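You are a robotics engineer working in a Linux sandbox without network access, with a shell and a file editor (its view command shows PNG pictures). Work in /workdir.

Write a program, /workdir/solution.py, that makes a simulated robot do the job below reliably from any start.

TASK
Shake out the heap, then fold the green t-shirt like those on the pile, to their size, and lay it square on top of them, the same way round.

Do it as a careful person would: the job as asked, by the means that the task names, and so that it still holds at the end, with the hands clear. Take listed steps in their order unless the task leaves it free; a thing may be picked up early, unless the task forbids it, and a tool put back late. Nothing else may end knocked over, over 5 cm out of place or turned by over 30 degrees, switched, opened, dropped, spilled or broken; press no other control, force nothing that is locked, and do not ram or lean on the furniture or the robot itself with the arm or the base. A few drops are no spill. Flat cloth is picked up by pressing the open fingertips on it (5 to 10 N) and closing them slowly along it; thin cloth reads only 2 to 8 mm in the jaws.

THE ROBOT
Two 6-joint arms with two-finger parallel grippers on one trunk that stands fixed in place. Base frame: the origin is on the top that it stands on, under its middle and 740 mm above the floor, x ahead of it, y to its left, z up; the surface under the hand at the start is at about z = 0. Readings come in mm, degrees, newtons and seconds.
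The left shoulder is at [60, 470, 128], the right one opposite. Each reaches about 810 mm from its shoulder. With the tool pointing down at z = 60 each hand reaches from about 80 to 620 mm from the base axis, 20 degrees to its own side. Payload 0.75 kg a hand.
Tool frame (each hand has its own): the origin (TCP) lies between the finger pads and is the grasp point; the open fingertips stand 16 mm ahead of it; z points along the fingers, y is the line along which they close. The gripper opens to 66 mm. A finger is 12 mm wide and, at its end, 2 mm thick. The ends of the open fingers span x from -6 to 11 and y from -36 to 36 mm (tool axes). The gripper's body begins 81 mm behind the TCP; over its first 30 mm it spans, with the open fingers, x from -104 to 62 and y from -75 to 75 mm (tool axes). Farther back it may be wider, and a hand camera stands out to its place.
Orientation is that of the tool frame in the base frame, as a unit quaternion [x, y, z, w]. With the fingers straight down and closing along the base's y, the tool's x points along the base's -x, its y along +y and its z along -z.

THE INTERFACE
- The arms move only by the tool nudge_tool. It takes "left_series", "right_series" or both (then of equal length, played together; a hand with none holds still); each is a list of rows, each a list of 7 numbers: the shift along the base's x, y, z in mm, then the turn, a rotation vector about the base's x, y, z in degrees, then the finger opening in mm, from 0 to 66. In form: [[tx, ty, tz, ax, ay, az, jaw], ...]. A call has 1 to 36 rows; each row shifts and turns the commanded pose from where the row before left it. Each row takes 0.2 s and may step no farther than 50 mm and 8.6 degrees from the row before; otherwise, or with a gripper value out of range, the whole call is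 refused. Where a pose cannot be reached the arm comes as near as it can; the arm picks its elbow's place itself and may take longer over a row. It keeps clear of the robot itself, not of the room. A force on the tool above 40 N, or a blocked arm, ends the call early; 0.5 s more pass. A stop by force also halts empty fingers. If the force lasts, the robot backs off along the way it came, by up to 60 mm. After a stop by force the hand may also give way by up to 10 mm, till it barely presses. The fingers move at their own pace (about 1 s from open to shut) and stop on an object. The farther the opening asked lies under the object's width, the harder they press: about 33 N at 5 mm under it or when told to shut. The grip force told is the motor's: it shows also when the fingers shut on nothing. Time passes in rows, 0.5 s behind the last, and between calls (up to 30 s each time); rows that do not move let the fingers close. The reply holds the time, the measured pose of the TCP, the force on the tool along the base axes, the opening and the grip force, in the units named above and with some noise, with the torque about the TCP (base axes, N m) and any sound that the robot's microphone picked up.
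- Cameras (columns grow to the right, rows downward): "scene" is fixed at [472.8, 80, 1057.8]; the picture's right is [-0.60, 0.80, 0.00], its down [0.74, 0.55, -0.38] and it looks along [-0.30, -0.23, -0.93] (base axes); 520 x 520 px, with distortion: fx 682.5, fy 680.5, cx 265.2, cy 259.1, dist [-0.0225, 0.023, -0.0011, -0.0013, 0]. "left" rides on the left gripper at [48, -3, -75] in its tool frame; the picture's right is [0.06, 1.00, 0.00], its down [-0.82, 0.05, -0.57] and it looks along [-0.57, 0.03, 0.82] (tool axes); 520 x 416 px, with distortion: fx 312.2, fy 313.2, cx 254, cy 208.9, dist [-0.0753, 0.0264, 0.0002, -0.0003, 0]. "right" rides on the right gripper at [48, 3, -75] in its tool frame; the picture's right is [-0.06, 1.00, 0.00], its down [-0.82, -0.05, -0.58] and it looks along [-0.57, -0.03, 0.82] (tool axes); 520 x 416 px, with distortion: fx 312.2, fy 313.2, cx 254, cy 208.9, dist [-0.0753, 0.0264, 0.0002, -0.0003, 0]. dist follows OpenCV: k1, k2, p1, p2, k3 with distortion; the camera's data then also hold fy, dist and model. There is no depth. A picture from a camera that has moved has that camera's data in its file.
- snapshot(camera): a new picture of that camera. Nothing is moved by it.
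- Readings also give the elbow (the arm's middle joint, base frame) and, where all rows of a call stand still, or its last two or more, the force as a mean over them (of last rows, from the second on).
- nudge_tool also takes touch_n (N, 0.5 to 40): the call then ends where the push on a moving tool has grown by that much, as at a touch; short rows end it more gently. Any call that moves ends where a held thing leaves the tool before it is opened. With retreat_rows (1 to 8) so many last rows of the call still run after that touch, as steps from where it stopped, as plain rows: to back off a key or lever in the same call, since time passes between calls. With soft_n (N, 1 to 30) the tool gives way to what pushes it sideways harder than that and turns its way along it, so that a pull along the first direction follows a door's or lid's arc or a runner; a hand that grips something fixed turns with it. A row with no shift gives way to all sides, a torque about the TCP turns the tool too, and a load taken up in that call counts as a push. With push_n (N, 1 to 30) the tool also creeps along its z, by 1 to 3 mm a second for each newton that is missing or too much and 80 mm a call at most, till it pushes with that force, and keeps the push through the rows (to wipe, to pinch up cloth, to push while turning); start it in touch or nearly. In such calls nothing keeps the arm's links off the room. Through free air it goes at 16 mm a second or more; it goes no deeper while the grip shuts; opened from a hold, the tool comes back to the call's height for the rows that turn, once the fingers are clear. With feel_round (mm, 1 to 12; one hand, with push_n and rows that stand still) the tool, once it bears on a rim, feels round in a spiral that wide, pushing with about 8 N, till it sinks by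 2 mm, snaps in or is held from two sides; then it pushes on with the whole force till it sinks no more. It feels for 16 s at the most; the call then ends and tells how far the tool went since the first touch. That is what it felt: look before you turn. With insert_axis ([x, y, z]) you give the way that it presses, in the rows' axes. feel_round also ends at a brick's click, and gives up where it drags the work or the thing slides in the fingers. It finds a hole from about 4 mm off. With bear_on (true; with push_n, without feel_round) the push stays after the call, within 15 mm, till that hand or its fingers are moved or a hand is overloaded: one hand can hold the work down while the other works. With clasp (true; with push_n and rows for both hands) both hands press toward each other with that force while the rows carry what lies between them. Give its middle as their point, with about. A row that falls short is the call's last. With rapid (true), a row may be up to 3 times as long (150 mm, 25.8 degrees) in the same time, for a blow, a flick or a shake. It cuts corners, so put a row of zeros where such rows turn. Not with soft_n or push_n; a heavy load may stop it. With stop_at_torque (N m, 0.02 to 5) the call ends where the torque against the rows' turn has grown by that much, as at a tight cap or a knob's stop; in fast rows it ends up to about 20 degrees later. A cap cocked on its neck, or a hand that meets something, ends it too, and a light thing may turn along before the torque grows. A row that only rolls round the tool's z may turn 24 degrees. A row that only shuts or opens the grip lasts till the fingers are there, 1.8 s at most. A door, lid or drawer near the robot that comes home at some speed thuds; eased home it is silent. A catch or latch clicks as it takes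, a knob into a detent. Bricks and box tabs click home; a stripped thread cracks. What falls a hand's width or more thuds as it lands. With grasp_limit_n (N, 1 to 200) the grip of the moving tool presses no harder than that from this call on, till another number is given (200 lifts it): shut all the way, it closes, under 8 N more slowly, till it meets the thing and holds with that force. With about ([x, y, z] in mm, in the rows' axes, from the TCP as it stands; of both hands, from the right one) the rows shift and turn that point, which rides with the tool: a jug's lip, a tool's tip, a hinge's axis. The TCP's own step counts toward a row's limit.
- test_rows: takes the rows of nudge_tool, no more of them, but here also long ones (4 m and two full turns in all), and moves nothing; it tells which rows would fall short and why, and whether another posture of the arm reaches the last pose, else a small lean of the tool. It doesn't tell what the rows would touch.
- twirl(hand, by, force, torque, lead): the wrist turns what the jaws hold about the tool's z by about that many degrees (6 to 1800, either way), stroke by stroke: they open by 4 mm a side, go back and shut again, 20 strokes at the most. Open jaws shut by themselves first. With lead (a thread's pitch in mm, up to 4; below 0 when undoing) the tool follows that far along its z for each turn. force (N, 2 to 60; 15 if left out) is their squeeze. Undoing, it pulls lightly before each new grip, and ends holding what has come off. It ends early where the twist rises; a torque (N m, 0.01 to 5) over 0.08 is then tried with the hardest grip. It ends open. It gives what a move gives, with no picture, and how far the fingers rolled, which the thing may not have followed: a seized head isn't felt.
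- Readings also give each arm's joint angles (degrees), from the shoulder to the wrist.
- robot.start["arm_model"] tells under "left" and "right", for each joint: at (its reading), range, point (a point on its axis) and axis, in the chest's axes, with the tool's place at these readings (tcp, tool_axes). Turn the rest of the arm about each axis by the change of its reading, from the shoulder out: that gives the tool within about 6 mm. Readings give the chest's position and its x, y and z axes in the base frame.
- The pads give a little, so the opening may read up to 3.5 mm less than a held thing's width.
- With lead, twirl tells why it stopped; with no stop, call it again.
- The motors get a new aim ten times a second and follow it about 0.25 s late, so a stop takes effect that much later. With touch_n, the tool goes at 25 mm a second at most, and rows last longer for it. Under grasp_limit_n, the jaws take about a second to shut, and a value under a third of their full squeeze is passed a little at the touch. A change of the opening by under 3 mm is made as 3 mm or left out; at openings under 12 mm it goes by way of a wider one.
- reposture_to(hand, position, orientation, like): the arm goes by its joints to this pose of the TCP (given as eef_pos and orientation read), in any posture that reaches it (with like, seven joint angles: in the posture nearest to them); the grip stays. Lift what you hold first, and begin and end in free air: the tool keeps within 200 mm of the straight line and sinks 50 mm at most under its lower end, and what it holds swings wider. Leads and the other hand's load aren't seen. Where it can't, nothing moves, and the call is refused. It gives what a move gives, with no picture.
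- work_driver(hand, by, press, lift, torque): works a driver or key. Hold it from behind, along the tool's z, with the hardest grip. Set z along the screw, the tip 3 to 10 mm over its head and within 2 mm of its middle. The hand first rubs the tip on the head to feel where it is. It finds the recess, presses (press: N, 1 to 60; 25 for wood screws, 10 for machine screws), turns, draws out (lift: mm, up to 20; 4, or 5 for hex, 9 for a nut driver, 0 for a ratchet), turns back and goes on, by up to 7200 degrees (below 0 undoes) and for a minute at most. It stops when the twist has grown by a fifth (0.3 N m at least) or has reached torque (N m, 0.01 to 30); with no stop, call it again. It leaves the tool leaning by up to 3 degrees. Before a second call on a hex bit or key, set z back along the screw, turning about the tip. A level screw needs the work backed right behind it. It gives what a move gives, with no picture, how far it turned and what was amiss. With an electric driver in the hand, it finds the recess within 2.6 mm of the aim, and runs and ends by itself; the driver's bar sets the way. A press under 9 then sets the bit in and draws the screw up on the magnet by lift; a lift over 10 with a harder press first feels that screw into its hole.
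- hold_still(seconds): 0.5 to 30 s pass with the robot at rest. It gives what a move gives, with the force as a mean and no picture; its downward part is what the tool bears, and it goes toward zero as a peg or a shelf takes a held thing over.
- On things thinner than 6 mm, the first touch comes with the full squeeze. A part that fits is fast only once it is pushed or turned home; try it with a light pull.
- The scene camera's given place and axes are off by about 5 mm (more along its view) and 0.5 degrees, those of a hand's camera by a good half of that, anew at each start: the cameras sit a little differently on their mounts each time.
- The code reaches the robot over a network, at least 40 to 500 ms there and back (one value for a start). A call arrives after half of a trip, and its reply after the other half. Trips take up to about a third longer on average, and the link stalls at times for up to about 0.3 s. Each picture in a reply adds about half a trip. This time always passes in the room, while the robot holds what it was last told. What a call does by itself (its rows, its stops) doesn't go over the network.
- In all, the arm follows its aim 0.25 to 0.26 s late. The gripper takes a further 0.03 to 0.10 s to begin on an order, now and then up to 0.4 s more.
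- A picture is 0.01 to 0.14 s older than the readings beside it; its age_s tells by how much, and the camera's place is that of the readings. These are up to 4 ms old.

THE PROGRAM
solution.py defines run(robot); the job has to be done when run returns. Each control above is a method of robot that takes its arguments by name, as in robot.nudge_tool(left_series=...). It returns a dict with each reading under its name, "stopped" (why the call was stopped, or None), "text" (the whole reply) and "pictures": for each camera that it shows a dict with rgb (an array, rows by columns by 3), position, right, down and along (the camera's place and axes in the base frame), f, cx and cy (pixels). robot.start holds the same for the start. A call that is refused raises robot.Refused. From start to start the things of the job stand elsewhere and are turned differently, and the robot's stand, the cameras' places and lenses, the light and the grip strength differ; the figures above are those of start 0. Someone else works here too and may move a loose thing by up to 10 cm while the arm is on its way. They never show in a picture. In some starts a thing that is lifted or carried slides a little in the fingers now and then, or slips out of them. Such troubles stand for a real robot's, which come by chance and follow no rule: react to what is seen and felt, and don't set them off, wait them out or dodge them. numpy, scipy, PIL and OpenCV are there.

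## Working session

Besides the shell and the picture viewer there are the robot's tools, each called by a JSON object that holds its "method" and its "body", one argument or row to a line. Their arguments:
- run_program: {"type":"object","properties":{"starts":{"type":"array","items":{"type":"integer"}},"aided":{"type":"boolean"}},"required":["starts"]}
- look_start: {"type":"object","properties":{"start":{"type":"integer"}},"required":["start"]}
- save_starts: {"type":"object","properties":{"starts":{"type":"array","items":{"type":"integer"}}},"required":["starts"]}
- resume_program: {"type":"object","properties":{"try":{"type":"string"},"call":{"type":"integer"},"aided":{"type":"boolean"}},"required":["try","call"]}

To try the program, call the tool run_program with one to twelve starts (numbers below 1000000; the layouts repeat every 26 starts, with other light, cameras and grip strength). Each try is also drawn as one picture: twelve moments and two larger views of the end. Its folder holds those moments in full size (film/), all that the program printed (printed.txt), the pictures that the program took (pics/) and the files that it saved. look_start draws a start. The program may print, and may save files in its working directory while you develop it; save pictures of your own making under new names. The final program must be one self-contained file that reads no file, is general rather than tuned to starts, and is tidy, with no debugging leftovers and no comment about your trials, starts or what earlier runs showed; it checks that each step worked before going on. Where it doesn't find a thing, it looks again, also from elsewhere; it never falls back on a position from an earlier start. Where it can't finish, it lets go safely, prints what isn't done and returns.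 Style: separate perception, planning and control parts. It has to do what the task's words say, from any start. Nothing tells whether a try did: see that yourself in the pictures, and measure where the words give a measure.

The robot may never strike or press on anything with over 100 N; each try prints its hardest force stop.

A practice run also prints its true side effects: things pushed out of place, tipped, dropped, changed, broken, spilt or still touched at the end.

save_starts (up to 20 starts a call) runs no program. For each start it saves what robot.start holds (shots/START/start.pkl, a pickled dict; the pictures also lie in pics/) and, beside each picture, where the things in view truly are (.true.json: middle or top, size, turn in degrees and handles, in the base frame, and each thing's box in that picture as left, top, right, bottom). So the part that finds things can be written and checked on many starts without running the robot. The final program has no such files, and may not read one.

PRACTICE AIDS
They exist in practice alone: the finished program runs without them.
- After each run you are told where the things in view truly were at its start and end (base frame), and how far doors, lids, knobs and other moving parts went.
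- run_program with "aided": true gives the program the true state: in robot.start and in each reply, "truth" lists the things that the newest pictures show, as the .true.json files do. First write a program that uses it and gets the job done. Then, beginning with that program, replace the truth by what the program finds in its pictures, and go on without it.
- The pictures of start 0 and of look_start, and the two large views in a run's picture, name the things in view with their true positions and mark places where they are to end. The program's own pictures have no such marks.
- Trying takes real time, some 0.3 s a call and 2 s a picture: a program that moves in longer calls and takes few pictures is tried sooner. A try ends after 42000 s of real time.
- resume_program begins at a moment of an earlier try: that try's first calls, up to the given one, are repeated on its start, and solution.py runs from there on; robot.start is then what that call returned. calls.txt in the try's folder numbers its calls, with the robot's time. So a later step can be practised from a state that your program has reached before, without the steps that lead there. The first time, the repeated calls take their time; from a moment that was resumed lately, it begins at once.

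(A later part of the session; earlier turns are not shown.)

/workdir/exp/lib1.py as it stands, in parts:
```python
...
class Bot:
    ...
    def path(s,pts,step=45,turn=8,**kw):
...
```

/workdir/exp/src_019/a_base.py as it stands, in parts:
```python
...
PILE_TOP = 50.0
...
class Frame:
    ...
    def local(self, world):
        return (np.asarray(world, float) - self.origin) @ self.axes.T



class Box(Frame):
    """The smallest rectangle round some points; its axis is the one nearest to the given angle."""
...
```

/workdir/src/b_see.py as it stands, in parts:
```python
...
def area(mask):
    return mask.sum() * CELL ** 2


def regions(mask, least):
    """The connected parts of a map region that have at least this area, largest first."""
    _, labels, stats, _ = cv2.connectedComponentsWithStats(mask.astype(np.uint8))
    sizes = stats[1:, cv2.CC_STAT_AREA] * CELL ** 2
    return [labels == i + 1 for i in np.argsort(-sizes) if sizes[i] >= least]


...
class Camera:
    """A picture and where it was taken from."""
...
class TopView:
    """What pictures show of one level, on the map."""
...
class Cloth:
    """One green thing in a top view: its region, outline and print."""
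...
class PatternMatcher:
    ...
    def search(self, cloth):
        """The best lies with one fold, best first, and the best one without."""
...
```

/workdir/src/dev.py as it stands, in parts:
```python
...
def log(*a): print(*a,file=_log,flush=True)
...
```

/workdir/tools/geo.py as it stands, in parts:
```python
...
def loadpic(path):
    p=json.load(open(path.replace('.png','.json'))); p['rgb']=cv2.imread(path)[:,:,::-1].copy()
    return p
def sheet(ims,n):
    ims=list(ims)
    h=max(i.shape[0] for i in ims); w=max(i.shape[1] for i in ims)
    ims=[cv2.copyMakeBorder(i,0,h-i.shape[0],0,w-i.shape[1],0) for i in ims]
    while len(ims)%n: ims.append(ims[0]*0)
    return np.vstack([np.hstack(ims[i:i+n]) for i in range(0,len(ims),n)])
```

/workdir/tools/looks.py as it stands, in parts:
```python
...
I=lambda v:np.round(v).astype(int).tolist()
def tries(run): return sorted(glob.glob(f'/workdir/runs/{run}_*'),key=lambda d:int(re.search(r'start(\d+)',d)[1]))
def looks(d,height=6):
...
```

```bash
cd /workdir && cat src/e_task.py
```

```text
# ----------------------------------------------------------------------------- looking

def ring(centre, radius, height):
    return at(centre + radius * direction(np.arange(0, 360, 22.5)), height)


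class Eyes:
    """Finds the pile and the shirt, moving a hand's camera where the scene camera does not suffice."""

    LOOKOUTS = [(300, 270), (300, -270), (130, 250), (130, -250), (300, 0)]

    def __init__(self, hands, planner):
        self.hands, self.planner = hands, planner
        self.offsets = {hand: [] for hand in HANDS}

    def from_above(self, points, candidates=HANDS):
        """A picture of these points from a hand above them, and where its fingertips are."""
        views = {hand: self.planner.viewpoint(hand, points) for hand in candidates}
        hand = min(views, key=lambda h: views[h][0])
        if views[hand][0] >= FORBIDDEN:
            raise Setback("no hand can look there")
        self.hands.rest(**{hand: views[hand][1]})
        return self.hands.camera(hand), self.hands.pose(hand)[:3]

    def find_pile(self):
        def pictures():
            self.hands.rest()
            yield from map(self.hands.camera, ("scene",) + HANDS)
            for place in self.LOOKOUTS:
                yield self.from_above(ring(np.array(place), 130, PILE_TOP))[0]

        for camera in pictures():
            view = TopView(camera, PILE_TOP)
            for cloth in (Cloth(view, green) for green in regions(view.green, 8000)):
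                if area(cloth.print) > 1800:
                    pile = self.measure_pile(ring(cloth.centre, 120, PILE_TOP))
                    if pile is not None:
                        return pile
        raise GiveUp("the pile was not found")

    def measure_pile(self, rim):
        """The top of the pile as seen from straight above this place, with its box; None if it is not there."""
        for attempt in range(4):
            view = TopView(self.from_above(rim)[0], PILE_TOP - 12)
            found = [Cloth(view, green) for green in regions(view.green, 12000)]
            found = [cloth for cloth in found if area(cloth.print) > 1800]
            if not found:
                return None
            top = min(found, key=lambda cloth: norm(cloth.centre - rim.mean(0)[:2]))
            if top.star is None:
                rim = ring(top.centre, 130, PILE_TOP)
                continue
            box = Box(top.outline, heading(top.star - MAP_POINTS[top.print].mean(0)))
            if len(top.hidden) < 60 * attempt ** 2 and area(top.mask) > 0.75 * box.size.prod():
                return top, box
            corners = box.corners()
            rim = at(np.linspace(corners, np.roll(corners, 1, 0), 4, endpoint=False).reshape(-1, 2), PILE_TOP)
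        return None

    def table_view(self, camera, height):
        """A top view with the pile blanked out."""
        view, corners = TopView(camera, height), self.planner.pile.corners(PILE_MARGIN)
        eye, level = camera.position[:2], camera.position[2]
        shadow = np.vstack([corners, eye + (corners - eye) * (level - height) / (level - PILE_TOP)])
        blank = region_of(cv2.convexHull(shadow.astype(np.float32))[:, 0])
        view.green &= ~blank
        view.seen &= ~blank
        return view

    def find_shirt(self, height):
        self.hands.rest()
        view, lookouts = self.table_view(self.hands.camera("scene"), height), self.LOOKOUTS[::-1]
        for extra_looks in range(len(lookouts) + 1):
            found = regions(view.green, 9000)
            if found:
                shirt = Cloth(view, found[0])
                pile = self.planner.pile
                hidden = shirt.hidden[(abs(pile.local(shirt.hidden)) > pile.size / 2 + 22).any(1)]
                if len(hidden) < 40 or extra_looks >= 3:
                    return shirt
                place = hidden[np.argmin(norm(hidden - hidden.mean(0)))]
            else:
                place = np.array(lookouts[extra_looks % len(lookouts)])
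            camera, tip = self.from_above(ring(place, 110, height))
            register(camera, tip, view, place)
            view.fill_from(self.table_view(camera, height))
        raise GiveUp("the shirt was not found")

    def usual_offset(self, hand):
        """Where the scene camera has things, less where this hand has found them so far."""
        return np.median(self.offsets[hand][-3:], axis=0) if self.offsets[hand] else np.zeros(2)

    def offset(self, hand, view, focus, expected):
        """Where the view has the cloth under this hand, less where the hand finds it."""
        offset, agreement = local_offset(self.hands.camera(hand), view, focus, expected)
        if agreement > AGREEMENT:
            return offset
        now = self.table_view(self.hands.camera("scene"), view.height)
        if area(now.green & view.seen & ~grow(view.green, 8)) > 600:
            raise Setback("the cloth is not where it was seen")
        return expected

    def locate_pile(self, top, box):
        """Moves the pile's box to where the nearer hand finds its print from close above."""
        hand = HANDS[int(box.origin[1] < 0)]
        star, place = box.local(top.star), top.star
        for _ in range(3):
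            self.hands.rest(**{hand: self.planner.hover(hand, at(place, PILE_TOP + 50))})
            view = TopView(self.hands.camera(hand), PILE_TOP)
            found = find_star(view, view.seen & (norm(MAP_POINTS - place) < 90))
            if found is not None and norm(found - place) < 20:
                box.origin = found - star @ box.axes
                return box
            place = top.centre if found is None else found
        raise Setback("the pile is not where it was seen")


# ----------------------------------------------------------------------------- the job

AGREEMENT = 0.55
PUSH_JAW, GLIDE = 50, 1
FOLD_SPARE, TUCK_SPARE = 0, 4


def stages(ways, which):
    return {hand: way[which] for hand, way in ways.items()}


class Job:
    def __init__(self, robot):
        self.planner = Planner(robot.start)
        self.hands = Hands(robot, self.planner)
        self.eyes = Eyes(self.hands, self.planner)

    @property
    def pile_side(self):
        return int(np.sign(self.planner.pile.origin[1]))

    def workplace(self, collar_ahead):
        """Where the line between the sleeves is to lie: ahead of the trunk, with its end clear of the pile."""
        corners = self.planner.pile.corners()
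        rim = np.linspace(corners, np.roll(corners, 1, 0), 30).reshape(-1, 2)
        x = 275 if collar_ahead else 220
        room = np.min(self.pile_side * rim[:, 1] + np.maximum(abs(rim[:, 0] - x) - 70, 0))
        return Frame((x, self.pile_side * np.clip(room - 262, -120, -60)), 0 if collar_ahead else 180)

    def cheapest(self, alternatives):
        lowest, best = FORBIDDEN, None
        for holds in alternatives:
            if sum(hold.price for hold in holds.values()) < lowest:
                cost, ways = self.planner.carry(holds)
                if cost < lowest:
                    lowest, best = cost, (ways, holds)
        if best is None:
            raise Setback("the shirt lies out of reach")
        return best

    def reach(self, shirt, alternatives, anchored=False):
        """Brings the hands over the shirt for the cheapest of some holds; returns their poses from there on, and those.

        The ways follow the cloth as the hands find it; anchored ones keep their planned ends.
        """
        ways, holds = self.cheapest(alternatives)
        offsets = {hand: self.eyes.usual_offset(hand) for hand in ways}
        self.hands.rest(**{hand: way[0] for hand, way in ways.items()})
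        self.hands.move({hand: shifted(way[1], -offsets[hand]) for hand, way in ways.items()})
        found = {hand: self.eyes.offset(hand, shirt.view, way[2, :2], offsets[hand])
                 for hand, way in ways.items() if not holds[hand].blind}
        for hand, offset in found.items():
            self.eyes.offsets[hand].append(offset)
        for hand, way in ways.items():
            share = np.clip(np.linspace(1.5, -1.5, len(way)), 0, 1)[:, None] if anchored else 1
            way[:, :2] -= share * found.get(hand, offsets[hand])
        return {hand: way[2:] for hand, way in ways.items()}, holds

    def take(self, shirt, alternatives, anchored=False):
        ways, holds = self.reach(shirt, alternatives, anchored)
        self.hands.pinch(stages(ways, 0), holds)
        return stages(ways, slice(1, None))

    def put(self, ways, steered=()):
        """Carries the cloth to the end of the ways and lets go; the last poses may be steered in parts of given lengths."""
        marks = -2 - sum(steered) + np.cumsum([0, *steered])
        self.hands.carry(stages(ways, slice(marks[0])))
        self.hands.steer(ways, map(slice, marks, marks[1:]))
        self.hands.let_go({hand: way[-2:] + self.hands.aim[hand] - way[-3] for hand, way in ways.items()})

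    def hang(self, shirt, grips, goal, hang):
        ways = self.take(shirt, plan_hang(grips, goal, hang), anchored=True)
        top = -len(hang.way) - 2
        self.hands.carry(stages(ways, slice(top)), step=44)
        if hang.shakes:
            self.hands.shake(hang.shakes)
        self.put(stages(ways, slice(top, None)))

    def spread(self):
        """Shakes the shirt out and lays it face up, with its collar and its hem free."""
        goal = self.workplace(self.planner.pile.along[0] > 0)
        shirt = self.eyes.find_shirt(4)
        for attempt in range(4):
            try:
                tips = sorted(shirt.diagonal(), key=lambda tip: -tip[1])
                self.hang(shirt, [tip_grip(shirt, tip) for tip in tips], goal, spread_hang(12 * attempt))
            except Setback:
                self.hands.get_clear()
            shirt = self.eyes.find_shirt(4)
            if shirt.star is not None:
                frame = Frame(shirt.star, goal.angle)
                if min(frame.local(shirt.end(frame, across, 1))[0] for across in (95, -95)) > 26:
                    return shirt, frame
        raise GiveUp("the shirt could not be spread")

    def fold_first_side(self, shirt, frame):
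        """Folds the side toward the pile under, and lays the shirt across the table with its collar to the right."""
        pile, half = self.planner.pile, self.planner.pile.size[1] / 2 + FOLD_SPARE
        corners = [shirt.extreme(unit(side * frame.across - 1.3 * frame.along)) for side in (-1, 1)]
        hem = np.mean(corners, 0) + half * unit(corners[0] - corners[1])
        ends = [shirt.end(frame, frame.local(hem)[1], -1), shirt.end(frame, -half, 1)]
        room = np.clip((self.pile_side * pile.corners()[:, 1]).min() - 50, 90, 115)
        goal = Frame((255 - 20 * self.pile_side - half, self.pile_side * (room - 215) + 12), 180)
        self.hang(shirt, line_grips(ends, frame.along), goal, side_hang())

    def fold_second_side(self):
        shirt = self.eyes.find_shirt(6)
        edge = shirt.long_edge(-90, -1)
        width = self.planner.pile.size[1] + 2 * FOLD_SPARE + TUCK_SPARE
        ends = [shirt.end(edge, width, way) for way in (-1, 1)]
        self.put(self.take(shirt, plan_tuck(line_grips(ends, edge.along), edge.across)), steered=(2,))

    def push_pile(self, distance, turn):
        pile, hand = self.planner.pile, HANDS[self.pile_side < 0]
        self.planner.pile = None
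        try:
            way = self.cheapest(plan_push(hand, pile, distance, turn))[0][hand]
        finally:
            self.planner.pile = pile
        self.hands.rest(**{hand: way[0]})
        self.hands.move({hand: way[1]})
        self.hands.touch({hand: way[2]}, {hand: PUSH_JAW})
        self.hands.move({hand: way[2:-2] + self.hands.aim[hand] - way[2]}, step=7, push_n=GLIDE)
        self.hands.ease([hand])
        self.hands.move({hand: np.vstack([way[-2:], shifted(way[-1], (0, 0, 50))])})
        self.planner.pile = slid(pile, distance, turn)

    def push_needed(self, strip):
        """How the pile has to slide and turn for the hand from the other side to reach over it."""
        home = self.planner.pile
        way = -self.pile_side * np.sign(home.across[1])
        most = np.clip(way * wrap(home.angle - 180 * (home.along[0] < 0)) + 14, 0, 28)
        try:
            for distance in range(0, 151, 15):
                turn = -way * min(0.3 * distance, most)
                self.planner.pile = slid(home, way * (distance - (18 if distance else 5)), turn)
                with suppress(Setback):
                    self.cheapest(plan_stacking(strip, self.planner.pile))
                    return way * distance, turn
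        finally:
            self.planner.pile = home
        raise Setback("the pile is out of reach")

    def stack(self):
        shirt = self.eyes.find_shirt(10)
        strip = Box(shirt.outline, -90)
        home = self.planner.pile
        distance, turn = self.push_needed(strip)
        if distance:
            self.push_pile(distance, turn)
            self.planner.pile = self.eyes.locate_pile(*self.eyes.measure_pile(ring(self.planner.pile.origin, 120, PILE_TOP)))
        pile = self.planner.pile
        self.put(self.take(shirt, plan_stacking(strip, pile), anchored=True), steered=(1, 3, 3, 1))
        self.eyes.from_above(ring(pile.origin, 120, PILE_TOP + 30))
        if distance:
            self.push_pile(pile.local(home.origin)[1], wrap(home.angle - pile.angle))

    def do(self):
        self.hands.get_clear()
        self.planner.pile = self.eyes.locate_pile(*self.eyes.find_pile())
        self.fold_first_side(*self.spread())
        self.fold_second_side()
        self.stack()


def run(robot):
    job = Job(robot)
    try:
        job.do()
    except (GiveUp, Setback, robot.Refused) as reason:
        print("Not done:", reason)
    with suppress(Setback, robot.Refused):
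        job.hands.get_clear()
        job.hands.rest()
```

```bash
cd /workdir && ls runs | tail -30 && cat tools/fin.py tools/score.py tools/widths.py tools/looks.py tools/make.py tools/ed.py tools/crop.py tools/all.py tools/story.py tools/ptest.py
```

```text
017_start7
017_start9
018_start11
018_start13
018_start14
018_start20
019_start11
019_start12
019_start15
019_start17
019_start2
019_start20
019_start22
019_start23
019_start4
019_start5
019_start7
019_start9
020_start1
020_start12
020_start15
020_start17
020_start2
020_start20
020_start22
020_start23
020_start24
020_start5
020_start7
020_start9
"""fin.py N mm run starts: the last hand picture of the pile, rectified, pile's axis up, with its true outline"""
import sys,glob,re
from geo import *
n=int(sys.argv[1]); mm=float(sys.argv[2]); run=sys.argv[3]; ims=[]
for st in sys.argv[4:]:
    d=f'/workdir/runs/{run}_start{st}'; t=open(d+'/log.txt').read(); x,y,a=map(float,re.search(r'PILE #\d+ \(\[(-?\d+), (-?\d+)\], (-?[\d.]+)',t).groups())
    f=sorted(glob.glob(d+'/pics/*_[lr]*.png'))[-1]; p=loadpic(f); u=np.array([np.cos(np.radians(a)),np.sin(np.radians(a))]); v=np.array([-u[1],u[0]])
    A,B=np.meshgrid(np.arange(180,-160,-mm),np.arange(150,-150,-mm),indexing='ij'); P=np.array([x,y])+A[...,None]*u+B[...,None]*v
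    uv=project(p,np.dstack([P,A*0+55])).astype(np.float32); im=cv2.remap(p['rgb'][:,:,::-1].copy(),uv[...,0],uv[...,1],cv2.INTER_CUBIC)
    cv2.rectangle(im,(int(55.5/mm),int(65.5/mm)),(int(244.5/mm),int(294.5/mm)),(0,0,255),1); cv2.putText(im,st,(3,14),0,0.5,(0,0,255),1); ims.append(im)
cv2.imwrite('/workdir/view/b.png',sheet(ims,n))
"""score.py run: true corners of the shirt in the frame of the pile's top shirt"""
import sys,glob,re,json,numpy as np
for d in sorted(glob.glob(f'/workdir/runs/{sys.argv[1]}_*'),key=lambda d:int(re.search(r'start(\d+)',d)[1])):
    t=open(d+'/log.txt').read(); m=re.search(r'END #\d+ pile \((\[.*?\]), (-?[\d.]+)\)\n.*own (\[.*\]) neck (\[.*?\]) open ([\d.]+) top ([\d.]+) corners (\[.*\]) sides (.*)',t)
    if not m: continue
    c=np.array(eval(m[1])); a=np.radians(float(m[2])); R=np.array([[np.cos(a),np.sin(a)],[-np.sin(a),np.cos(a)]]); L=lambda s:np.round((np.array(eval(s))[...,:2]-c)@R.T).astype(int).tolist()
    if abs(np.mean(L(m[7]),0)).max()<90: print(d.split('start')[1],'corners',L(m[7]),'sides',m[8],'own',L(m[3]),'neck',L(m[4]),'open',m[5],'top',m[6])
"""widths.py run: grip widths per step (left | right), at each shut and after each carry"""
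import sys,glob,re
for d in sorted(glob.glob(f'/workdir/runs/{sys.argv[1]}_*'),key=lambda d:int(re.search(r'start(\d+)',d)[1])):
    out=[]; cur=None
    for l in open(d+'/log.txt'):
        if l.startswith('PLAN_'): name=l.split()[0][5:9].lower(); cur=None
        if re.match(r'\s*(shut|carry)',l):
            if cur is None: cur={'n':name,'l':[],'r':[]}; out.append(cur)
            for h,w in re.findall(r'\| (\w) .*? w(-?[\d.]+)',l):
                if 'shut' in l or abs(float(w)-float(cur[h][-1].strip('>')))>.45: cur[h].append(('' if 'shut' in l else '>')+w)
    print(d.split('start')[1],'  '.join('%s %s|%s'%(c['n'],','.join(c['l']).replace(',>','>'),','.join(c['r']).replace(',>','>')) for c in out))
"""helper: the shirts seen at each LOOK of a run's tries (scene picture only)"""
import sys,glob,re,pickle,json
from geo import loadpic,sheet
exec(''.join(open(f).read() for f in sorted(glob.glob('/workdir/src/?_*.py'))))
I=lambda v:np.round(v).astype(int).tolist()
def tries(run): return sorted(glob.glob(f'/workdir/runs/{run}_*'),key=lambda d:int(re.search(r'start(\d+)',d)[1]))
def looks(d,height=6):
    t=open(d+'/log.txt').read(); x,y,a=map(float,re.search(r'PILE close \[(-?\d+), (-?\d+)\] (-?[\d.]+)',t).groups())
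    f=Frame((x,y),a)
    class P: pile=Box(f.world([(110,91),(-110,91),(-110,-91),(110,-91)]),a)
    eyes=Eyes(None,P); out=[]; prev=None
    for p in sorted(glob.glob(d+'/pics/*scene.png'))[2:]:
        v=eyes.table_view(Camera(loadpic(p),False),height); r=regions(v.green,9000)
        if r and (prev is None or area(prev^r[0])>2500): out.append((p[-13:-10],Cloth(v,r[0]))); prev=r[0]
    return P.pile,out
"""make.py final | make.py [start='python statements' ...] : builds solution.py (with logging unless final)"""
import sys,pickle,glob
src=''.join(open(f).read() for f in sorted(glob.glob('/workdir/src/?_*.py')))
if sys.argv[1:]!=['final']:
    K={}
    for a in sys.argv[1:]:
        s,v=a.split('=',1); p=pickle.load(open(f'/workdir/shots/{s}/start.pkl','rb'))['pictures']
        K[round(float(p['left']['f']*7+p['scene']['f']+3*p['scene']['position'][0]),1)]=v
    assert len(K)==len(sys.argv)-1
    src+=''.join(open(f).read() for f in glob.glob('/workdir/src/exp.py'))+open('/workdir/src/dev.py').read()+f'_KEYS={K!r}\n'; print([int(a.split('=')[0]) for a in sys.argv[1:]])
open('/workdir/solution.py','w').write(src)
def sub(f,a,b):
    f='/workdir/src/'+f; s=open(f).read(); assert s.count(a)==1,(f,s.count(a),a[:60]); open(f,'w').write(s.replace(a,b))
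def cut(f,a,b,new=''):
    f='/workdir/src/'+f; s=open(f).read(); i=s.index(a); j=s.index(b,i+1) if b else len(s); open(f,'w').write(s[:i]+new+s[j:])
"""crop.py N mm run start:pic ...: rectified pictures of the workplace with a grid"""
import sys,glob
from geo import *
n=int(sys.argv[1]); mm=float(sys.argv[2]); run=sys.argv[3]; ims=[]
for a in sys.argv[4:]:
    st,ks=a.split(':')
    for k in ks.split(','):
        f=sorted(glob.glob(f'/workdir/runs/{run}_start{st}/pics/{int(k):03d}_*.png'))[-1]
        im=topdown(loadpic(f),z=4,xr=(30,540),yr=(-200,340) if int(st)%26 in(1,7,8,15,19,21) else (-350,190),mm=mm)
        cv2.putText(im,'%s %s'%(st,k),(23,28),0,0.5,(0,0,255),1); ims.append(im)
cv2.imwrite('/workdir/view/a.png',sheet(ims,n))
"""all.py N mm run first starts...: the looks (scene pictures) of each start from the first on, packed"""
import sys,glob
from geo import *
n=int(sys.argv[1]); mm=float(sys.argv[2]); run=sys.argv[3]; sl=slice(*[int(x) if x else None for x in sys.argv[4].split(':')]); ims=[]
for st in sys.argv[5:]:
    prev=None
    for f in sorted(glob.glob(f'/workdir/runs/{run}_start{st}/pics/*scene.png'))[sl]:
        im=topdown(loadpic(f),z=4,xr=(20,560),yr=(-200,350) if int(st)%26 in(1,7,8,15,19,21) else (-360,190),mm=mm,grid=False)
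        g=im[...,1].astype(int)>im[...,2]*1.2
        if prev is not None and (g^prev).mean()<.004: continue
        prev=g; cv2.putText(im,'%s %s'%(st,f.split('/')[-1][:3]),(3,14),0,0.5,(0,0,255),1); ims.append(im)
cv2.imwrite('/workdir/view/a.png',sheet(ims,n))
"""story.py run [starts]: one line per start with the ops and setbacks"""
import sys,glob,re
run=sys.argv[1]
for d in ([f'/workdir/runs/{run}_start{s}' for s in sys.argv[2:]] or sorted(glob.glob(f'/workdir/runs/{run}_start*'),key=lambda d:int(re.findall(r'start(\d+)',d)[0]))):
    o=[]
    for l in open(d+'/log.txt'):
        if l.startswith('PLAN_'): o.append(l.split()[0][5:].lower())
        if 'SETBACK' in l: o.append('!['+l.split(':',1)[1].strip()[:62]+']')
        if 'Error' in l: o.append(l.strip())
    print(d.split('start')[1],' '.join(o))
"""ptest.py 'stmts' starts: plan the stacking for true piles"""
import sys,glob,pickle,json,time,numpy as np
X=235
exec(''.join(open(f).read() for f in sorted(glob.glob('/workdir/src/?_*.py')))); exec(sys.argv[1])
I=lambda v:np.round(v).astype(int).tolist()
def true_pile(st):
    for k in range(st%26,46,26):
        for c in ['scene','left','right']:
            for t in json.load(open(f'/workdir/shots/{k}/pics/000_{c}.true.json'))['things']:
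                if t['name'].startswith('folded') and t['centre'][2]>30:
                    f=Frame(t['centre'][:2],t['yaw']+90); return Box(f.world([(110,91),(-110,91),(-110,-91),(110,-91)]),f.angle)
for st in map(int,sys.argv[2:]):
    class R: start=pickle.load(open(f'/workdir/shots/{st}/start.pkl','rb'))
    j=Job(R); p=j.planner.pile=true_pile(st)
    if p is None: continue
    ps=j.pile_side; f=Frame((X,ps*(np.clip((ps*p.corners()[:,1]).min()-50,90,170)-215)),-90); strip=Box(f.world([(214,93),(-214,93),(-214,-93),(214,-93)]),f.angle)
    try: d,t=j.push_needed(strip)
    except Setback as e: print(st,I(p.origin),I(p.angle),e); continue
    j.planner.pile=q=slid(p,d,t); c,w=min((j.planner.carry(h) for h in plan_stacking(strip,q)),key=lambda x:x[0])
    print(st,I(p.origin),I(p.angle),'push',d,I(t),'cost',I(c),*[(h[0],I(wrap(w[h][2,3:])),I(wrap(w[h][-10,3:]-(q.angle+90,0,0))),I(wrap(w[h][-3,3:]-(q.angle+90,0,0)))) for h in HANDS],flush=True)
```

```bash
cd /workdir/tools && cat fake.py; export OMP_NUM_THREADS=1; python score.py 020; grep -h VARIANT ../runs/020_start*/log.txt | head -20; grep -l VARIANT ../runs/020_start*/log.txt
```

```text
"""fake.py starts...: kinematic stand-in with drawn pictures and an ideal cloth, to catch errors before a real try"""
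import sys,json,pickle,numpy as np,os,time,cv2
from scipy.spatial.transform import Rotation as Rot
from geo import project
class Fake:
    class Refused(Exception): pass
    def __init__(s,st,G):
        s.G=G; s.start=pickle.load(open(f'/workdir/shots/{st}/start.pkl','rb')); T={}; s.rng=np.random.default_rng(st+int(os.environ.get('SEED',0))*1000)
        for k in range(st%26,46,26):
          for c in ['scene','left','right']:
            for t in json.load(open(f'/workdir/shots/{k}/pics/000_{c}.true.json'))['things']:
                key=t['name']+('top' if t['name'].startswith('folded') and t['centre'][2]>30 else '')
                if k==st or key not in T: T[key]=t
        s.T=T; s.start['truth']=list(T.values()); s.l=dict(s.start); s.l['text']='clock: 0'; s.mount={}
        for h in('left','right'):
            R=Rot.from_quat(s.l[h+'_orientation']).as_matrix(); p=s.start['pictures'][h]
            s.mount[h]=((np.array(p['position'])-s.l[h+'_eef_pos'])@R,np.array([p[k] for k in('right','down','along')])@R)
        t=T['green t-shirt']; a,b=np.array(t['own_corners'])[2:,:2]; F=G['Frame']((a+b)/2,G['heading'](a-b))
        s.polys=[F.world([(125,0),(60,40),(30,75),(-30,75),(-60,40),(-125,0),(-60,-40),(0,-60),(60,-40)])]; s.marks=[]; s.z=3
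        p=T['folded green t-shirttop']; s.pile=G['Frame'](p['centre'][:2],p['yaw']+90); s.B=p['centre'][1]<0; s.shakes=0; s.worst=99; s.gap=99; s.sides=0
        for n in [n for n in G if n.startswith('plan_') and n!='plan_lay_down']:
            def g(*a,_f=G[n],_n=n,**k): s.op=(_n,a); return _f(*a,**k)
            G[n]=g
        J=G['Job'].__init__
        def init(j,r): J(j,r); s.job=j
        G['Job'].__init__=init
    def apply(s):
        n,a=s.op; G=s.G; Lie=G['Lie']; s.marks=[]; N=lambda *v: s.rng.normal(size=len(v))*v*float(os.environ.get('NOISE',1))
        F=G['Frame']; sym=lambda h:h+[(x,-y) for x,y in h[::-1]]
        def marks(f): s.marks=[(f.world([(270,25),(338,0),(270,-25)]),(250,250,250)),(f.world([(338,7),(338,-7),(352,-7),(352,7.)]),(240,215,40))]
        if n=='plan_hang' and a[2].span>420:
            g=a[1]; f=F(g.world((-335,0))+N(6,8),g.angle+N(2)[0]); s.polys=[f.world(sym([(170,157),(280,160),(295,190),(325,235),(388,125),(410,80),(430,55),(419,25)]))]; marks(f); s.f=f
        elif n=='plan_hang':
            g=a[1]; sd=np.sign(s.f.local(a[0][0].track[0,:2])[1]); f=F(g.origin,g.angle-90*sd+N(2)[0]); s.f=f=F(f.world((-200,-sd*88))+N(4,4),f.angle); s.polys=Lie(*f.origin,f.angle,90*sd,95).layers(); marks(f)
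        elif n in('plan_tuck','plan_turn_in'): s.polys=[s.f.world([(0,95),(403,95),(430,55),(419,0),(430,-55),(403,-95),(0,-95)])]; marks(s.f)
        elif n in('plan_roll','plan_cross_fold'): s.f=F(s.f.world((-135,0)),s.f.angle); s.polys=[s.f.world([(211,95),(403,95),(430,55),(419,0),(430,-55),(403,-95),(211,-95)])]
        elif n=='plan_transfer': s.polys=[]
        elif n=='plan_stacking': s.polys=[]
    def nudge_tool(s,**k):
        s.l=dict(s.l); B={}; done=False; G=s.G
        for h in('left','right'):
            rows=k.get(h+'_series'); P=[]
            def pose():
                R=Rot.from_quat([s.l[h+'_orientation']]).as_matrix(); return G['poses_of'](s.l[h+'_eef_pos']+16*R[:,:,2],R)[0]
            if rows:
                assert len(rows)<=36; f=3 if k.get('rapid') else 1; n=len(rows)
                for r in rows:
                    assert np.linalg.norm(r[:3])<=50*f and np.linalg.norm(r[3:6])<=8.6*f and 0<=r[6]<=66,r
                    done|=s.l[h+'_grip_width']==3 and r[6]>3
                    s.l[h+'_eef_pos']=list(np.array(s.l[h+'_eef_pos'])+r[:3]); s.l[h+'_orientation']=list((Rot.from_rotvec(r[3:6],degrees=True)*Rot.from_quat(s.l[h+'_orientation'])).as_quat()); s.l[h+'_grip_width']=max(r[6],3); P.append(pose())
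            m,B[h]=s.job.planner.slack(h,P or [pose()])
            if rows and s.l['clock']>0:
                s.worst=min(s.worst,m.min())
                if m.min()<-5: G['log']('FAKE slack',h,m.min().round(),np.round(P[m.argmin()]))
        g=G['gaps'](B['left'],B['right']).min(); s.gap=min(s.gap,g)
        if g<5: G['log']('FAKE gap',g)
        if done: s.apply()
        if hasattr(s,'op') and s.op[0]=='plan_push': s.pile=G['slid'](s.pile,*s.op[1][2:]); s.op=('pushed',)
        s.l['clock']+=.2*n+.5
        return s.l
    def snapshot(s,camera):
        p=dict(s.start['pictures'][camera]); at=s.G['at']
        if camera!='scene':
            R=Rot.from_quat(s.l[camera+'_orientation']).as_matrix(); o,A=s.mount[camera]
            p['position']=s.l[camera+'_eef_pos']+R@o; p['right'],p['down'],p['along']=A@R.T
        H,W=p['rgb'].shape[:2]; uv=np.stack(np.meshgrid(np.arange(W),np.arange(H)),-1).astype(float)
        n=cv2.undistortPoints(uv.reshape(-1,1,2),np.array([[p['f'],0,p['cx']],[0,p['fy'],p['cy']],[0,0,1]]),np.array(p['dist'],float)).reshape(H,W,2)
        ray=at(n,1.)@np.array([p[k] for k in('right','down','along')]); im=np.full((H,W,3),185,np.uint8); o=np.array(p['position']); g=(50,110,60)
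        for z,items in((s.z,[(q,g) for q in s.polys]+s.marks),(50,[(s.pile.world([(-108,88),(86,88),(108,50),(98,0),(108,-50),(86,-88),(-108,-88)]),g),(s.pile.world([(-70,38),(25,0),(-70,-38)]),(250,250,250)),(s.pile.world([(22,7),(36,7),(36,-7),(22,-7)]),(240,215,40))])):
            tex=np.zeros((1400,1400,3),np.uint8)
            for q,c in items: cv2.fillPoly(tex,[np.round(q+700).astype(np.int32)],c)
            w=(o[:2]+ray[...,:2]*((z-o[2])/np.minimum(ray[...,2:],-1e-3))+700).astype(np.float32); L=cv2.remap(tex,w,None,cv2.INTER_NEAREST); m=L.any(-1); im[m]=L[m]
        if camera!='scene': im[s.G['behind_fingers'](n[...,0]*.95,n[...,1]-.02)]=25
        p['rgb']=im; cv2.imwrite(camera+'.png',im[...,::-1])
        return {'pictures':{camera:p}}
if __name__=='__main__':
    for st in sys.argv[1:]:
        os.makedirs('/tmp/fk/'+st,exist_ok=True); os.chdir('/tmp/fk/'+st)
        G={'__name__':'__main__'}; exec(compile(open('/workdir/solution.py').read(),'/workdir/solution.py','exec'),G)
        t=time.time()
        try: r=Fake(int(st),G)
        except KeyError as e: print(st,'no truth',e); continue
        G['run'](r)
        print(st,'t %.0f cpu %.0f slack %.0f gap %.0f'%(r.l['clock'],time.time()-t,r.worst,r.gap),r.op[0] if hasattr(r,'op') else '',[l.strip()[:90] for l in open('log.txt') if 'SETBACK' in l or 'FAKE' in l][:3],flush=True)
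5 corners [[-131, 81], [-122, -86], [73, -73], [-9, 171]] sides [152, 168, 195, 258] own [[55, 46], [70, -21], [-7, 27], [30, 115]] neck [73, 30] open 0.3 top 91.0
9 corners [[-126, 89], [-123, -72], [60, -112], [69, 107]] sides [196, 161, 188, 219] own [[55, 46], [61, -67], [53, 6], [35, -20]] neck [87, -9] open 0.29 top 87.0
12 corners [[-114, -73], [71, -127], [73, 102], [-123, 88]] sides [161, 193, 229, 196] own [[65, 57], [78, -91], [50, -24], [54, 29]] neck [91, -3] open 0.32 top 86.0
15 corners [[-114, -99], [52, -142], [71, 67], [-116, 68]] sides [167, 172, 210, 188] own [[84, 38], [57, -131], [19, -24], [25, -7]] neck [68, -41] open 0.28 top 96.0
17 corners [[-139, 86], [-119, -83], [73, -101], [43, 108]] sides [183, 170, 193, 212] own [[56, 51], [81, -75], [21, 13], [23, -11]] neck [69, 15] open 0.28 top 87.0
20 corners [[-133, 89], [-130, -101], [89, -106], [73, 107]] sides [207, 190, 220, 214] own [[-8, 47], [21, -87], [24, -18], [51, -13]] neck [114, 2] open 0.35 top 87.0
23 corners [[-110, -71], [69, -106], [74, 103], [-125, 98]] sides [170, 183, 209, 199] own [[75, 92], [75, -97], [35, 25], [47, 99]] neck [74, 14] open 0.32 top 89.0
24 corners [[-131, 70], [-120, -90], [83, -104], [68, 110]] sides [203, 160, 204, 215] own [[38, 83], [32, -104], [30, 6], [60, -1]] neck [98, -15] open 0.31 top 90.0
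VARIANT LINE_JAW=46;LINE_LENGTH=410
VARIANT STACK_JAW=44
VARIANT pass
VARIANT STACK_JAW=66
VARIANT pass
VARIANT STACK_JAW=62;LINE_JAW=46
VARIANT STACK_JAW=62;LINE_LENGTH=412;STACK_STRETCH=5
VARIANT STACK_HALF=60
VARIANT FOLD_SPARE=-5;LINE_LENGTH=410
VARIANT STACK_HALF=42
VARIANT STACK_HALF=60;STACK_JAW=66;FOLD_SPARE=-5
VARIANT STACK_JAW=66;PRESS=10
../runs/020_start1/log.txt
../runs/020_start12/log.txt
../runs/020_start15/log.txt
../runs/020_start17/log.txt
../runs/020_start2/log.txt
../runs/020_start20/log.txt
../runs/020_start22/log.txt
../runs/020_start23/log.txt
../runs/020_start24/log.txt
../runs/020_start5/log.txt
../runs/020_start7/log.txt
../runs/020_start9/log.txt
```

```bash
cd /workdir/tools && export OMP_NUM_THREADS=1; python fin.py 4 0.9 020 9 12 17 20 23 24 5 15; ls ../runs/020_start24/ ../runs/020_start24/film
```

```text
../runs/020_start24/:
calls.txt
film
film.png
log.txt
pics
printed.txt
solution.py

../runs/020_start24/film:
00_0s.png
01_7s.png
02_27s.png
03_40s.png
04_57s.png
05_68s.png
06_89s.png
07_95s.png
08_117s.png
09_125s.png
10_152s.png
11_157s.png
```

View /workdir/view/b.png

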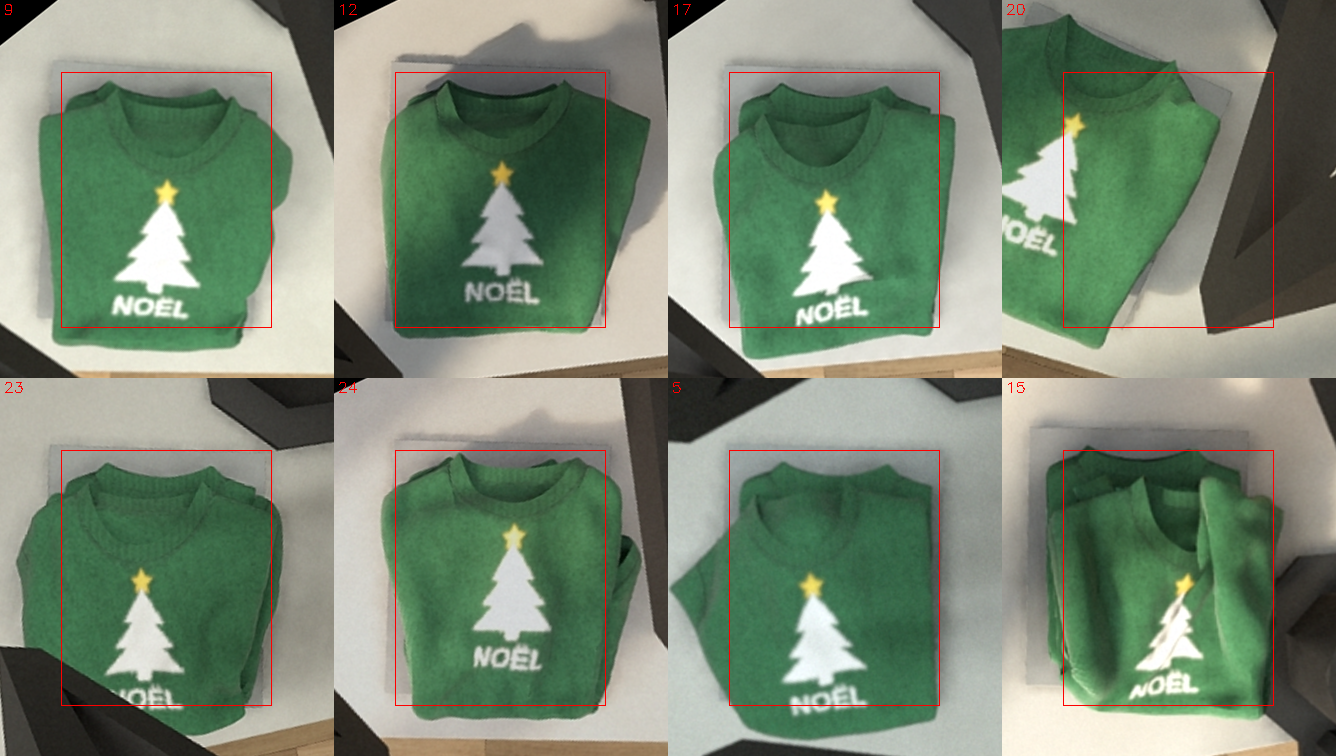

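```bash
cd /workdir/tools && export OMP_NUM_THREADS=1; cat > /tmp/sw.py <<'E'
import sys; sys.path.insert(0,'/workdir/tools')
from looks import *
for d in tries(sys.argv[1]):
    t=open(d+'/log.txt').read()
    if 'PLAN_STACKING' not in t: continue
    n=int(re.findall(r'LOOK #(\d+)',t[:t.index('PLAN_STACKING')])[-1])
    pile,L=looks(d,10)
    k,c=[x for x in L if int(x[0])<=n][-1]
    b=Box(c.outline,-90); loc=b.local(c.outline); h=b.size[0]/2
    W=[]
    for a in(-h+20,-h+100,h-226,h-130,h-55):
        m=abs(loc[:,0]-a)<3; W.append((int(loc[m,1].min()),int(loc[m,1].max())))
    print(d.split('start')[1],k,I(b.size),'star',I(b.local(c.star)) if c.star is not None else None,[w[1]-w[0] for w in W],re.search('VARIANT (.*)',t)[1])
E
python /tmp/sw.py 020; sed -n '/PLAN_STACKING/,$p' ../runs/020_start20/log.txt | cut -c1-230 | tail -50
```

```text
5 058 [431, 331] star [132, -68] [245, 245, 243, 325, 257] STACK_HALF=42
9 055 [434, 323] star [129, -80] [253, 249, 235, 291, 280] STACK_JAW=66;PRESS=10
12 055 [425, 317] star [134, -82] [241, 239, 233, 295, 263] STACK_JAW=44
15 058 [478, 219] star [-9, 41] [20, 186, 201, 191, 55] pass
17 054 [428, 326] star [133, -72] [243, 245, 241, 315, 263] STACK_JAW=66
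20 056 [398, 334] star [143, -65] [250, 254, 250, 300, 310] STACK_JAW=62;LINE_JAW=46
22 060 [430, 322] star [133, -68] [257, 255, 249, 299, 267] STACK_JAW=62;LINE_LENGTH=412;STACK_STRETCH=5
23 038 [474, 243] star [-1, -42] [20, 195, 229, 206, 64] STACK_HALF=60
24 055 [425, 312] star [138, -86] [235, 239, 235, 290, 258] FOLD_SPARE=-5;LINE_LENGTH=410
  plan cost inf cpu 0.0
  plan cost inf cpu 0.0
PLAN_STACKING ([241, -98], -86.5, [403, 194]) ([344, 358], -166.6, [222, 183])
  plan cost inf cpu 0.0
  plan cost inf cpu 0.0
PLAN_STACKING ([241, -98], -86.5, [403, 194]) ([347, 344], -171.1, [222, 183])
  plan cost inf cpu 0.0
  plan cost inf cpu 0.0
PLAN_STACKING ([241, -98], -86.5, [403, 194]) ([350, 329], -175.6, [222, 183])
  plan cost inf cpu 0.0
  plan cost inf cpu 0.0
PLAN_STACKING ([241, -98], -86.5, [403, 194]) ([351, 314], -180.1, [222, 183])
  plan cost inf cpu 0.0
  plan cost inf cpu 0.0
PLAN_STACKING ([241, -98], -86.5, [403, 194]) ([351, 299], -184.6, [222, 183])
  plan cost inf cpu 0.0
  plan cost inf cpu 0.0
PLAN_STACKING ([241, -98], -86.5, [403, 194]) ([350, 284], -189.1, [222, 183])
    blocked right 22 [461, 213, 73] 0
  plan cost 10188.0 cpu 1.3 ('l', [189, -74, 3, 0, 11], [477, 316, -99, -12, 11]) ('r', [289, -68, -177, 0, 11], [461, 213, 66, 0, 66])
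  plan cost inf cpu 0.0
PLAN_STACKING ([241, -98], -86.5, [403, 194]) ([351, 269], -190.1, [222, 183])
  plan cost 70.2 cpu 2.2 ('l', [189, -74, 3, 0, 22], [478, 299, -100, -12, 11]) ('r', [289, -68, 3, 0, -33], [460, 196, -85, 36, -66])
  plan cost inf cpu 0.0
PLAN_PUSH ([345, 355], -162.1, [222, 183]) 105 -28
  plan cost 27.8 cpu 0.2 ('l', [337, 506, -72, 0, -22], [415, 382, -100, 0, -22])
settle #62 t126.2 w2011 | l [334,503,6] c[342,504,9,-72,0,-22] F[-2,0,1] w50.0
press #64 t128.2 w2015 | l [335,505,3] c[342,504,9,-72,0,-22] F[-4,-3,12] w49.1
PILE #70 ([347, 251], 170.7, [221, 186], 'star', [28, 3]) true ([337, 250], 171.0)
PILE close [343, 256] 170.7 true ([337, 250], 171.0)
PLAN_STACKING ([241, -98], -86.5, [403, 194]) ([343, 256], 170.7, [221, 186])
  plan cost 63.2 cpu 2.6 ('l', [189, -75, 3, 0, 11], [470, 288, -99, -12, 11]) ('r', [289, -69, 3, 0, -33], [453, 185, -84, 36, -55])
  plan cost inf cpu 0.0
  offset #75 [189, -75] [2, -9] exp [2, -9] agree 0.00 [223, -252, 9]
  offset #77 [289, -69] [5, 2] exp [2, 2] agree 0.95 [223, -252, 9]
settle #79 t154.1 w2105 | l [183,-65,10] c[188,-69,13,3,0,11] F[-1,10,0] w62.0 | r [283,-71,4] c[293,-73,12,3,0,-33] F[-3,-3,1] w61.7
press #82 t157.2 w2200 | l [184,-69,1] c[188,-69,13,3,0,11] F[-1,0,8] w62.2 | r [283,-71,1] c[293,-73,12,3,0,-33] F[6,5,10] w61.7
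  shut #83 t162.8 w2410 | l [186,-70,1] c[188,-69,13,3,0,11] F[-1,5,8] w6.6 | r [282,-72,0] c[293,-73,12,3,0,-33] F[3,1,10] w7.0
carry #84 t168.8 w2624 | l [226,320,320] c[226,327,325,-99,-12,11] F[3,-3,3] w6.3 | r [201,231,306] c[209,225,325,-84,48,-55] F[-1,-10,-4] w6.4
carry #85 t170.0 w2664 | l [229,328,294] c[230,335,300,-99,-12,11] F[3,-4,3] w6.3 | r [217,223,292] c[222,218,310,-84,36,-55] F[-1,-5,-3] w6.4
carry #86 t171.6 w2720 | l [306,315,192] c[316,319,198,-99,-12,11] F[-4,-1,-2] w6.3 | r [295,208,197] c[303,205,207,-84,24,-55] F[1,2,1] w6.4
carry #87 t173.4 w2800 | l [431,293,85] c[442,298,91,-99,-12,11] F[-6,1,0] w6.3 | r [412,190,78] c[423,188,95,-84,24,-55] F[-6,-8,1] w6.4
carry #88 t174.2 w2840 | l [456,290,70] c[467,295,77,-99,-12,11] F[-6,0,0] w6.3 | r [439,187,69] c[449,186,85,-84,24,-55] F[-7,-9,1] w6.4
let_go #90 t177.4 w2958 | l [462,295,130] c[468,299,150,-99,-12,11] F[0,0,-3] w18.3 | r [450,172,122] c[456,171,158,-84,36,-55] F[4,5,-2] w18.3
PLAN_PUSH ([343, 256], 170.7, [221, 186]) -99 27
  plan cost 1.6 cpu 0.2 ('l', [360, 104, -99, 0, -11], [418, 232, -72, 0, -11])
settle #96 t187.9 w2996 | l [358,105,1] c[367,104,10,-99,0,-11] F[-4,5,0] w50.0
press #97 t188.9 w2999 | l [358,105,0] c[367,104,10,-99,0,-11] F[-3,3,7] w49.6
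END #101 pile ([339, 339], -166.0)
     tee own [[358, 295, 60], [298, 418, 60], [311, 351, 60], [286, 339, 60]] neck [229, 309, 51] open 0.35 top 87.0 corners [[490, 285], [441, 469], [227, 420], [294, 217]] sides [207, 190, 220, 214]
```

```bash
cd /workdir/tools && export OMP_NUM_THREADS=1; cat > /tmp/mp.py <<'E'
import sys; sys.path.insert(0,'/workdir/tools')
from looks import *
ims=[]
for f in sorted(glob.glob('/workdir/runs/020_start1/pics/*_[lr]*.png'))[2:10]:
    view=TopView(Camera(loadpic(f),True),PILE_TOP-12)
    found=[Cloth(view,g) for g in regions(view.green,12000)]
    print(f[-13:],[(I(c.centre),area(c.mask),area(c.print),None if c.star is None else I(c.star),len(c.hidden)) for c in found],view.table_light)
    im=view.rgb.copy(); im[~view.seen]//=3
    for c in found: im[c.print]=(255,0,0)
    ims.append(im[0:260,100:360,::-1].copy())
cv2.imwrite('/workdir/view/a.png',sheet(ims,4))
E
python /tmp/mp.py; cat ../runs/020_start1/log.txt | cut -c1-200
```

```text
005_right.png [([107, -256], np.float64(37112.0), np.float64(4916.0), [135, -260], 172)] 199.66666666666666
008_right.png [([92, -255], np.float64(35272.0), np.float64(4720.0), [117, -256], 110)] 183.0
011_right.png [([88, -267], np.float64(29280.0), np.float64(4864.0), [125, -255], 515)] 193.33333333333334
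013_right.png [([86, -268], np.float64(29176.0), np.float64(4868.0), [125, -256], 509)] 187.33333333333334
/014_left.png [] 170.0
015_right.png [([86, -268], np.float64(29192.0), np.float64(4860.0), [125, -256], 511)] 195.66666666666666
017_right.png [([109, -261], np.float64(38432.0), np.float64(4992.0), [135, -266], 0)] 194.66666666666666
020_right.png [([77, -266], np.float64(28924.0), np.float64(4820.0), [121, -257], 335)] 180.33333333333334
VARIANT LINE_JAW=46;LINE_LENGTH=410
PILE #10 None true ([80, -240], -10.0)
PILE #20 None true ([80, -240], -10.0)
PILE #36 None true ([80, -240], -10.0)
END #40 pile ([80, -240], -10.0)
     tee own [[81, 105, 1], [154, 101, 1], [193, -8, 1], [118, 181, 1]] neck [239, 61, 5] open 0.21 top 111.0 corners [[69, 163], [189, -27], [251, 38], [106, 206]] sides [57, 225, 90, 222]
```

View /workdir/view/a.png

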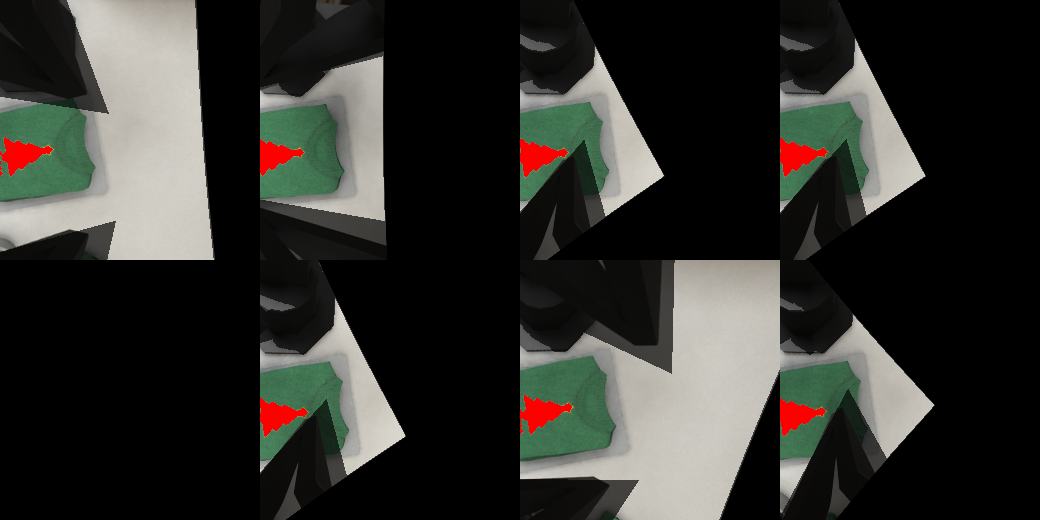

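```bash
cd /workdir/tools && export OMP_NUM_THREADS=1; sed -i 's/int(x\[0\])<=n\]/int(x[0])<=n+2]/' /tmp/sw.py; cp /tmp/sw.py sw.py; python sw.py 020
```

```text
5 058 [431, 331] star [132, -68] [245, 245, 243, 325, 257] STACK_HALF=42
9 055 [434, 323] star [129, -80] [253, 249, 235, 291, 280] STACK_JAW=66;PRESS=10
12 055 [425, 317] star [134, -82] [241, 239, 233, 295, 263] STACK_JAW=44
15 076 [428, 334] star [130, -78] [232, 234, 233, 304, 272] pass
17 054 [428, 326] star [133, -72] [243, 245, 241, 315, 263] STACK_JAW=66
20 056 [398, 334] star [143, -65] [250, 254, 250, 300, 310] STACK_JAW=62;LINE_JAW=46
22 060 [430, 322] star [133, -68] [257, 255, 249, 299, 267] STACK_JAW=62;LINE_LENGTH=412;STACK_STRETCH=5
23 060 [434, 332] star [132, -83] [243, 239, 235, 303, 269] STACK_HALF=60
24 055 [425, 312] star [138, -86] [235, 239, 235, 290, 258] FOLD_SPARE=-5;LINE_LENGTH=410
```

```bash
cd /workdir/tools && export OMP_NUM_THREADS=1; cat > sw.py <<'E'
"""sw.py run: strip widths (hem .. shoulders) before the stacking"""
from looks import *
for d in tries(sys.argv[1]):
    t=open(d+'/log.txt').read()
    if 'PLAN_STACKING' not in t: continue
    pile,L=looks(d,10)
    L=[(k,c,Box(c.outline,-90)) for k,c in L]; L=[x for x in L if x[2].size[0]>370 and x[2].size[1]<260 and x[1].star is not None]
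    if not L: continue
    k,c,b=L[-1]; loc=b.local(c.outline); h=b.size[0]/2
    W=[]
    for a in(-h+25,-h+100,h-226,h-130,h-55):
        m=abs(loc[:,0]-a)<3; W.append((int(loc[m,1].min()),int(loc[m,1].max())))
    v=re.search('VARIANT (.*)',t)
    print(d.split('start')[1],k,I(b.size),'star',I(b.local(c.star)),[w[1]-w[0] for w in W],v and v[1])
E
python sw.py 020; python score.py 020 | cut -c1-100; python widths.py 020
```

```text
5 076 [435, 194] star [134, 6] [191, 189, 183, 181, 185] STACK_HALF=42
9 073 [440, 187] star [135, -13] [185, 177, 169, 173, 181] STACK_JAW=66;PRESS=10
12 072 [430, 186] star [136, -15] [173, 175, 173, 177, 186] STACK_JAW=44
15 094 [436, 195] star [133, -4] [179, 178, 182, 185, 191] pass
17 071 [431, 185] star [134, 4] [179, 179, 173, 175, 177] STACK_JAW=66
20 074 [403, 194] star [141, 4] [190, 185, 184, 180, 179] STACK_JAW=62;LINE_JAW=46
22 079 [434, 194] star [137, 9] [191, 183, 176, 174, 175] STACK_JAW=62;LINE_LENGTH=412;STACK_STRETCH=5
23 077 [434, 189] star [134, -9] [186, 175, 167, 171, 179] STACK_HALF=60
24 072 [425, 177] star [144, -18] [170, 173, 161, 161, 171] FOLD_SPARE=-5;LINE_LENGTH=410
5 corners [[-131, 81], [-122, -86], [73, -73], [-9, 171]] sides [152, 168, 195, 258] own [[55, 46], 
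9 corners [[-126, 89], [-123, -72], [60, -112], [69, 107]] sides [196, 161, 188, 219] own [[55, 46],
12 corners [[-114, -73], [71, -127], [73, 102], [-123, 88]] sides [161, 193, 229, 196] own [[65, 57]
15 corners [[-114, -99], [52, -142], [71, 67], [-116, 68]] sides [167, 172, 210, 188] own [[84, 38],
17 corners [[-139, 86], [-119, -83], [73, -101], [43, 108]] sides [183, 170, 193, 212] own [[56, 51]
20 corners [[-133, 89], [-130, -101], [89, -106], [73, 107]] sides [207, 190, 220, 214] own [[-8, 47
23 corners [[-110, -71], [69, -106], [74, 103], [-125, 98]] sides [170, 183, 209, 199] own [[75, 92]
24 corners [[-131, 70], [-120, -90], [83, -104], [68, 110]] sides [203, 160, 204, 215] own [[38, 83]
1 
2 hang 3.8|3.0  hang 3.8|3.8  tuck 1.5|3.8
5 hang 3.8|3.6  hang 3.8|4.1  tuck 3.2|3.8  stac 5.8>5.2|5.6>2.7
7 hang 2.5|2.8  hang 3.5|4.1  hang 4.4|4.3  hang 3.7|4.0>3.5
9 hang 3.6|2.8  hang 3.8|4.0  tuck 3.6|3.4  stac 7.0>6.0|6.2>5.4
12 hang 3.4|3.1  hang 3.6|3.6  tuck 3.6|4.2  stac 6.2>5.3|5.9>5.3
15 hang 3.2|1.8  hang 3.6|4.0  hang 3.6|3.6  tuck 4.7|4.7>4.0  stac 5.0>4.3|6.1
17 hang 3.6|3.2  hang 3.2|2.9  tuck 4.3|3.6  stac 6.5|6.8
20 hang 3.1|3.1  hang 6.0>2.9|6.6>3.6  tuck 4.3|5.5  stac 6.6|7.0>6.4
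22 hang 2.5|4.2>3.4  hang 4.5|3.9  tuck 3.9|4.5
23 hang 4.1|2.7  hang 4.1|3.7  tuck 3.1|4.1  stac 6.0>4.9|6.6>2.7
24 hang 2.8|3.0  hang 4.2|3.9  tuck 3.2|2.9  stac 5.5>4.7|5.0>4.5
```

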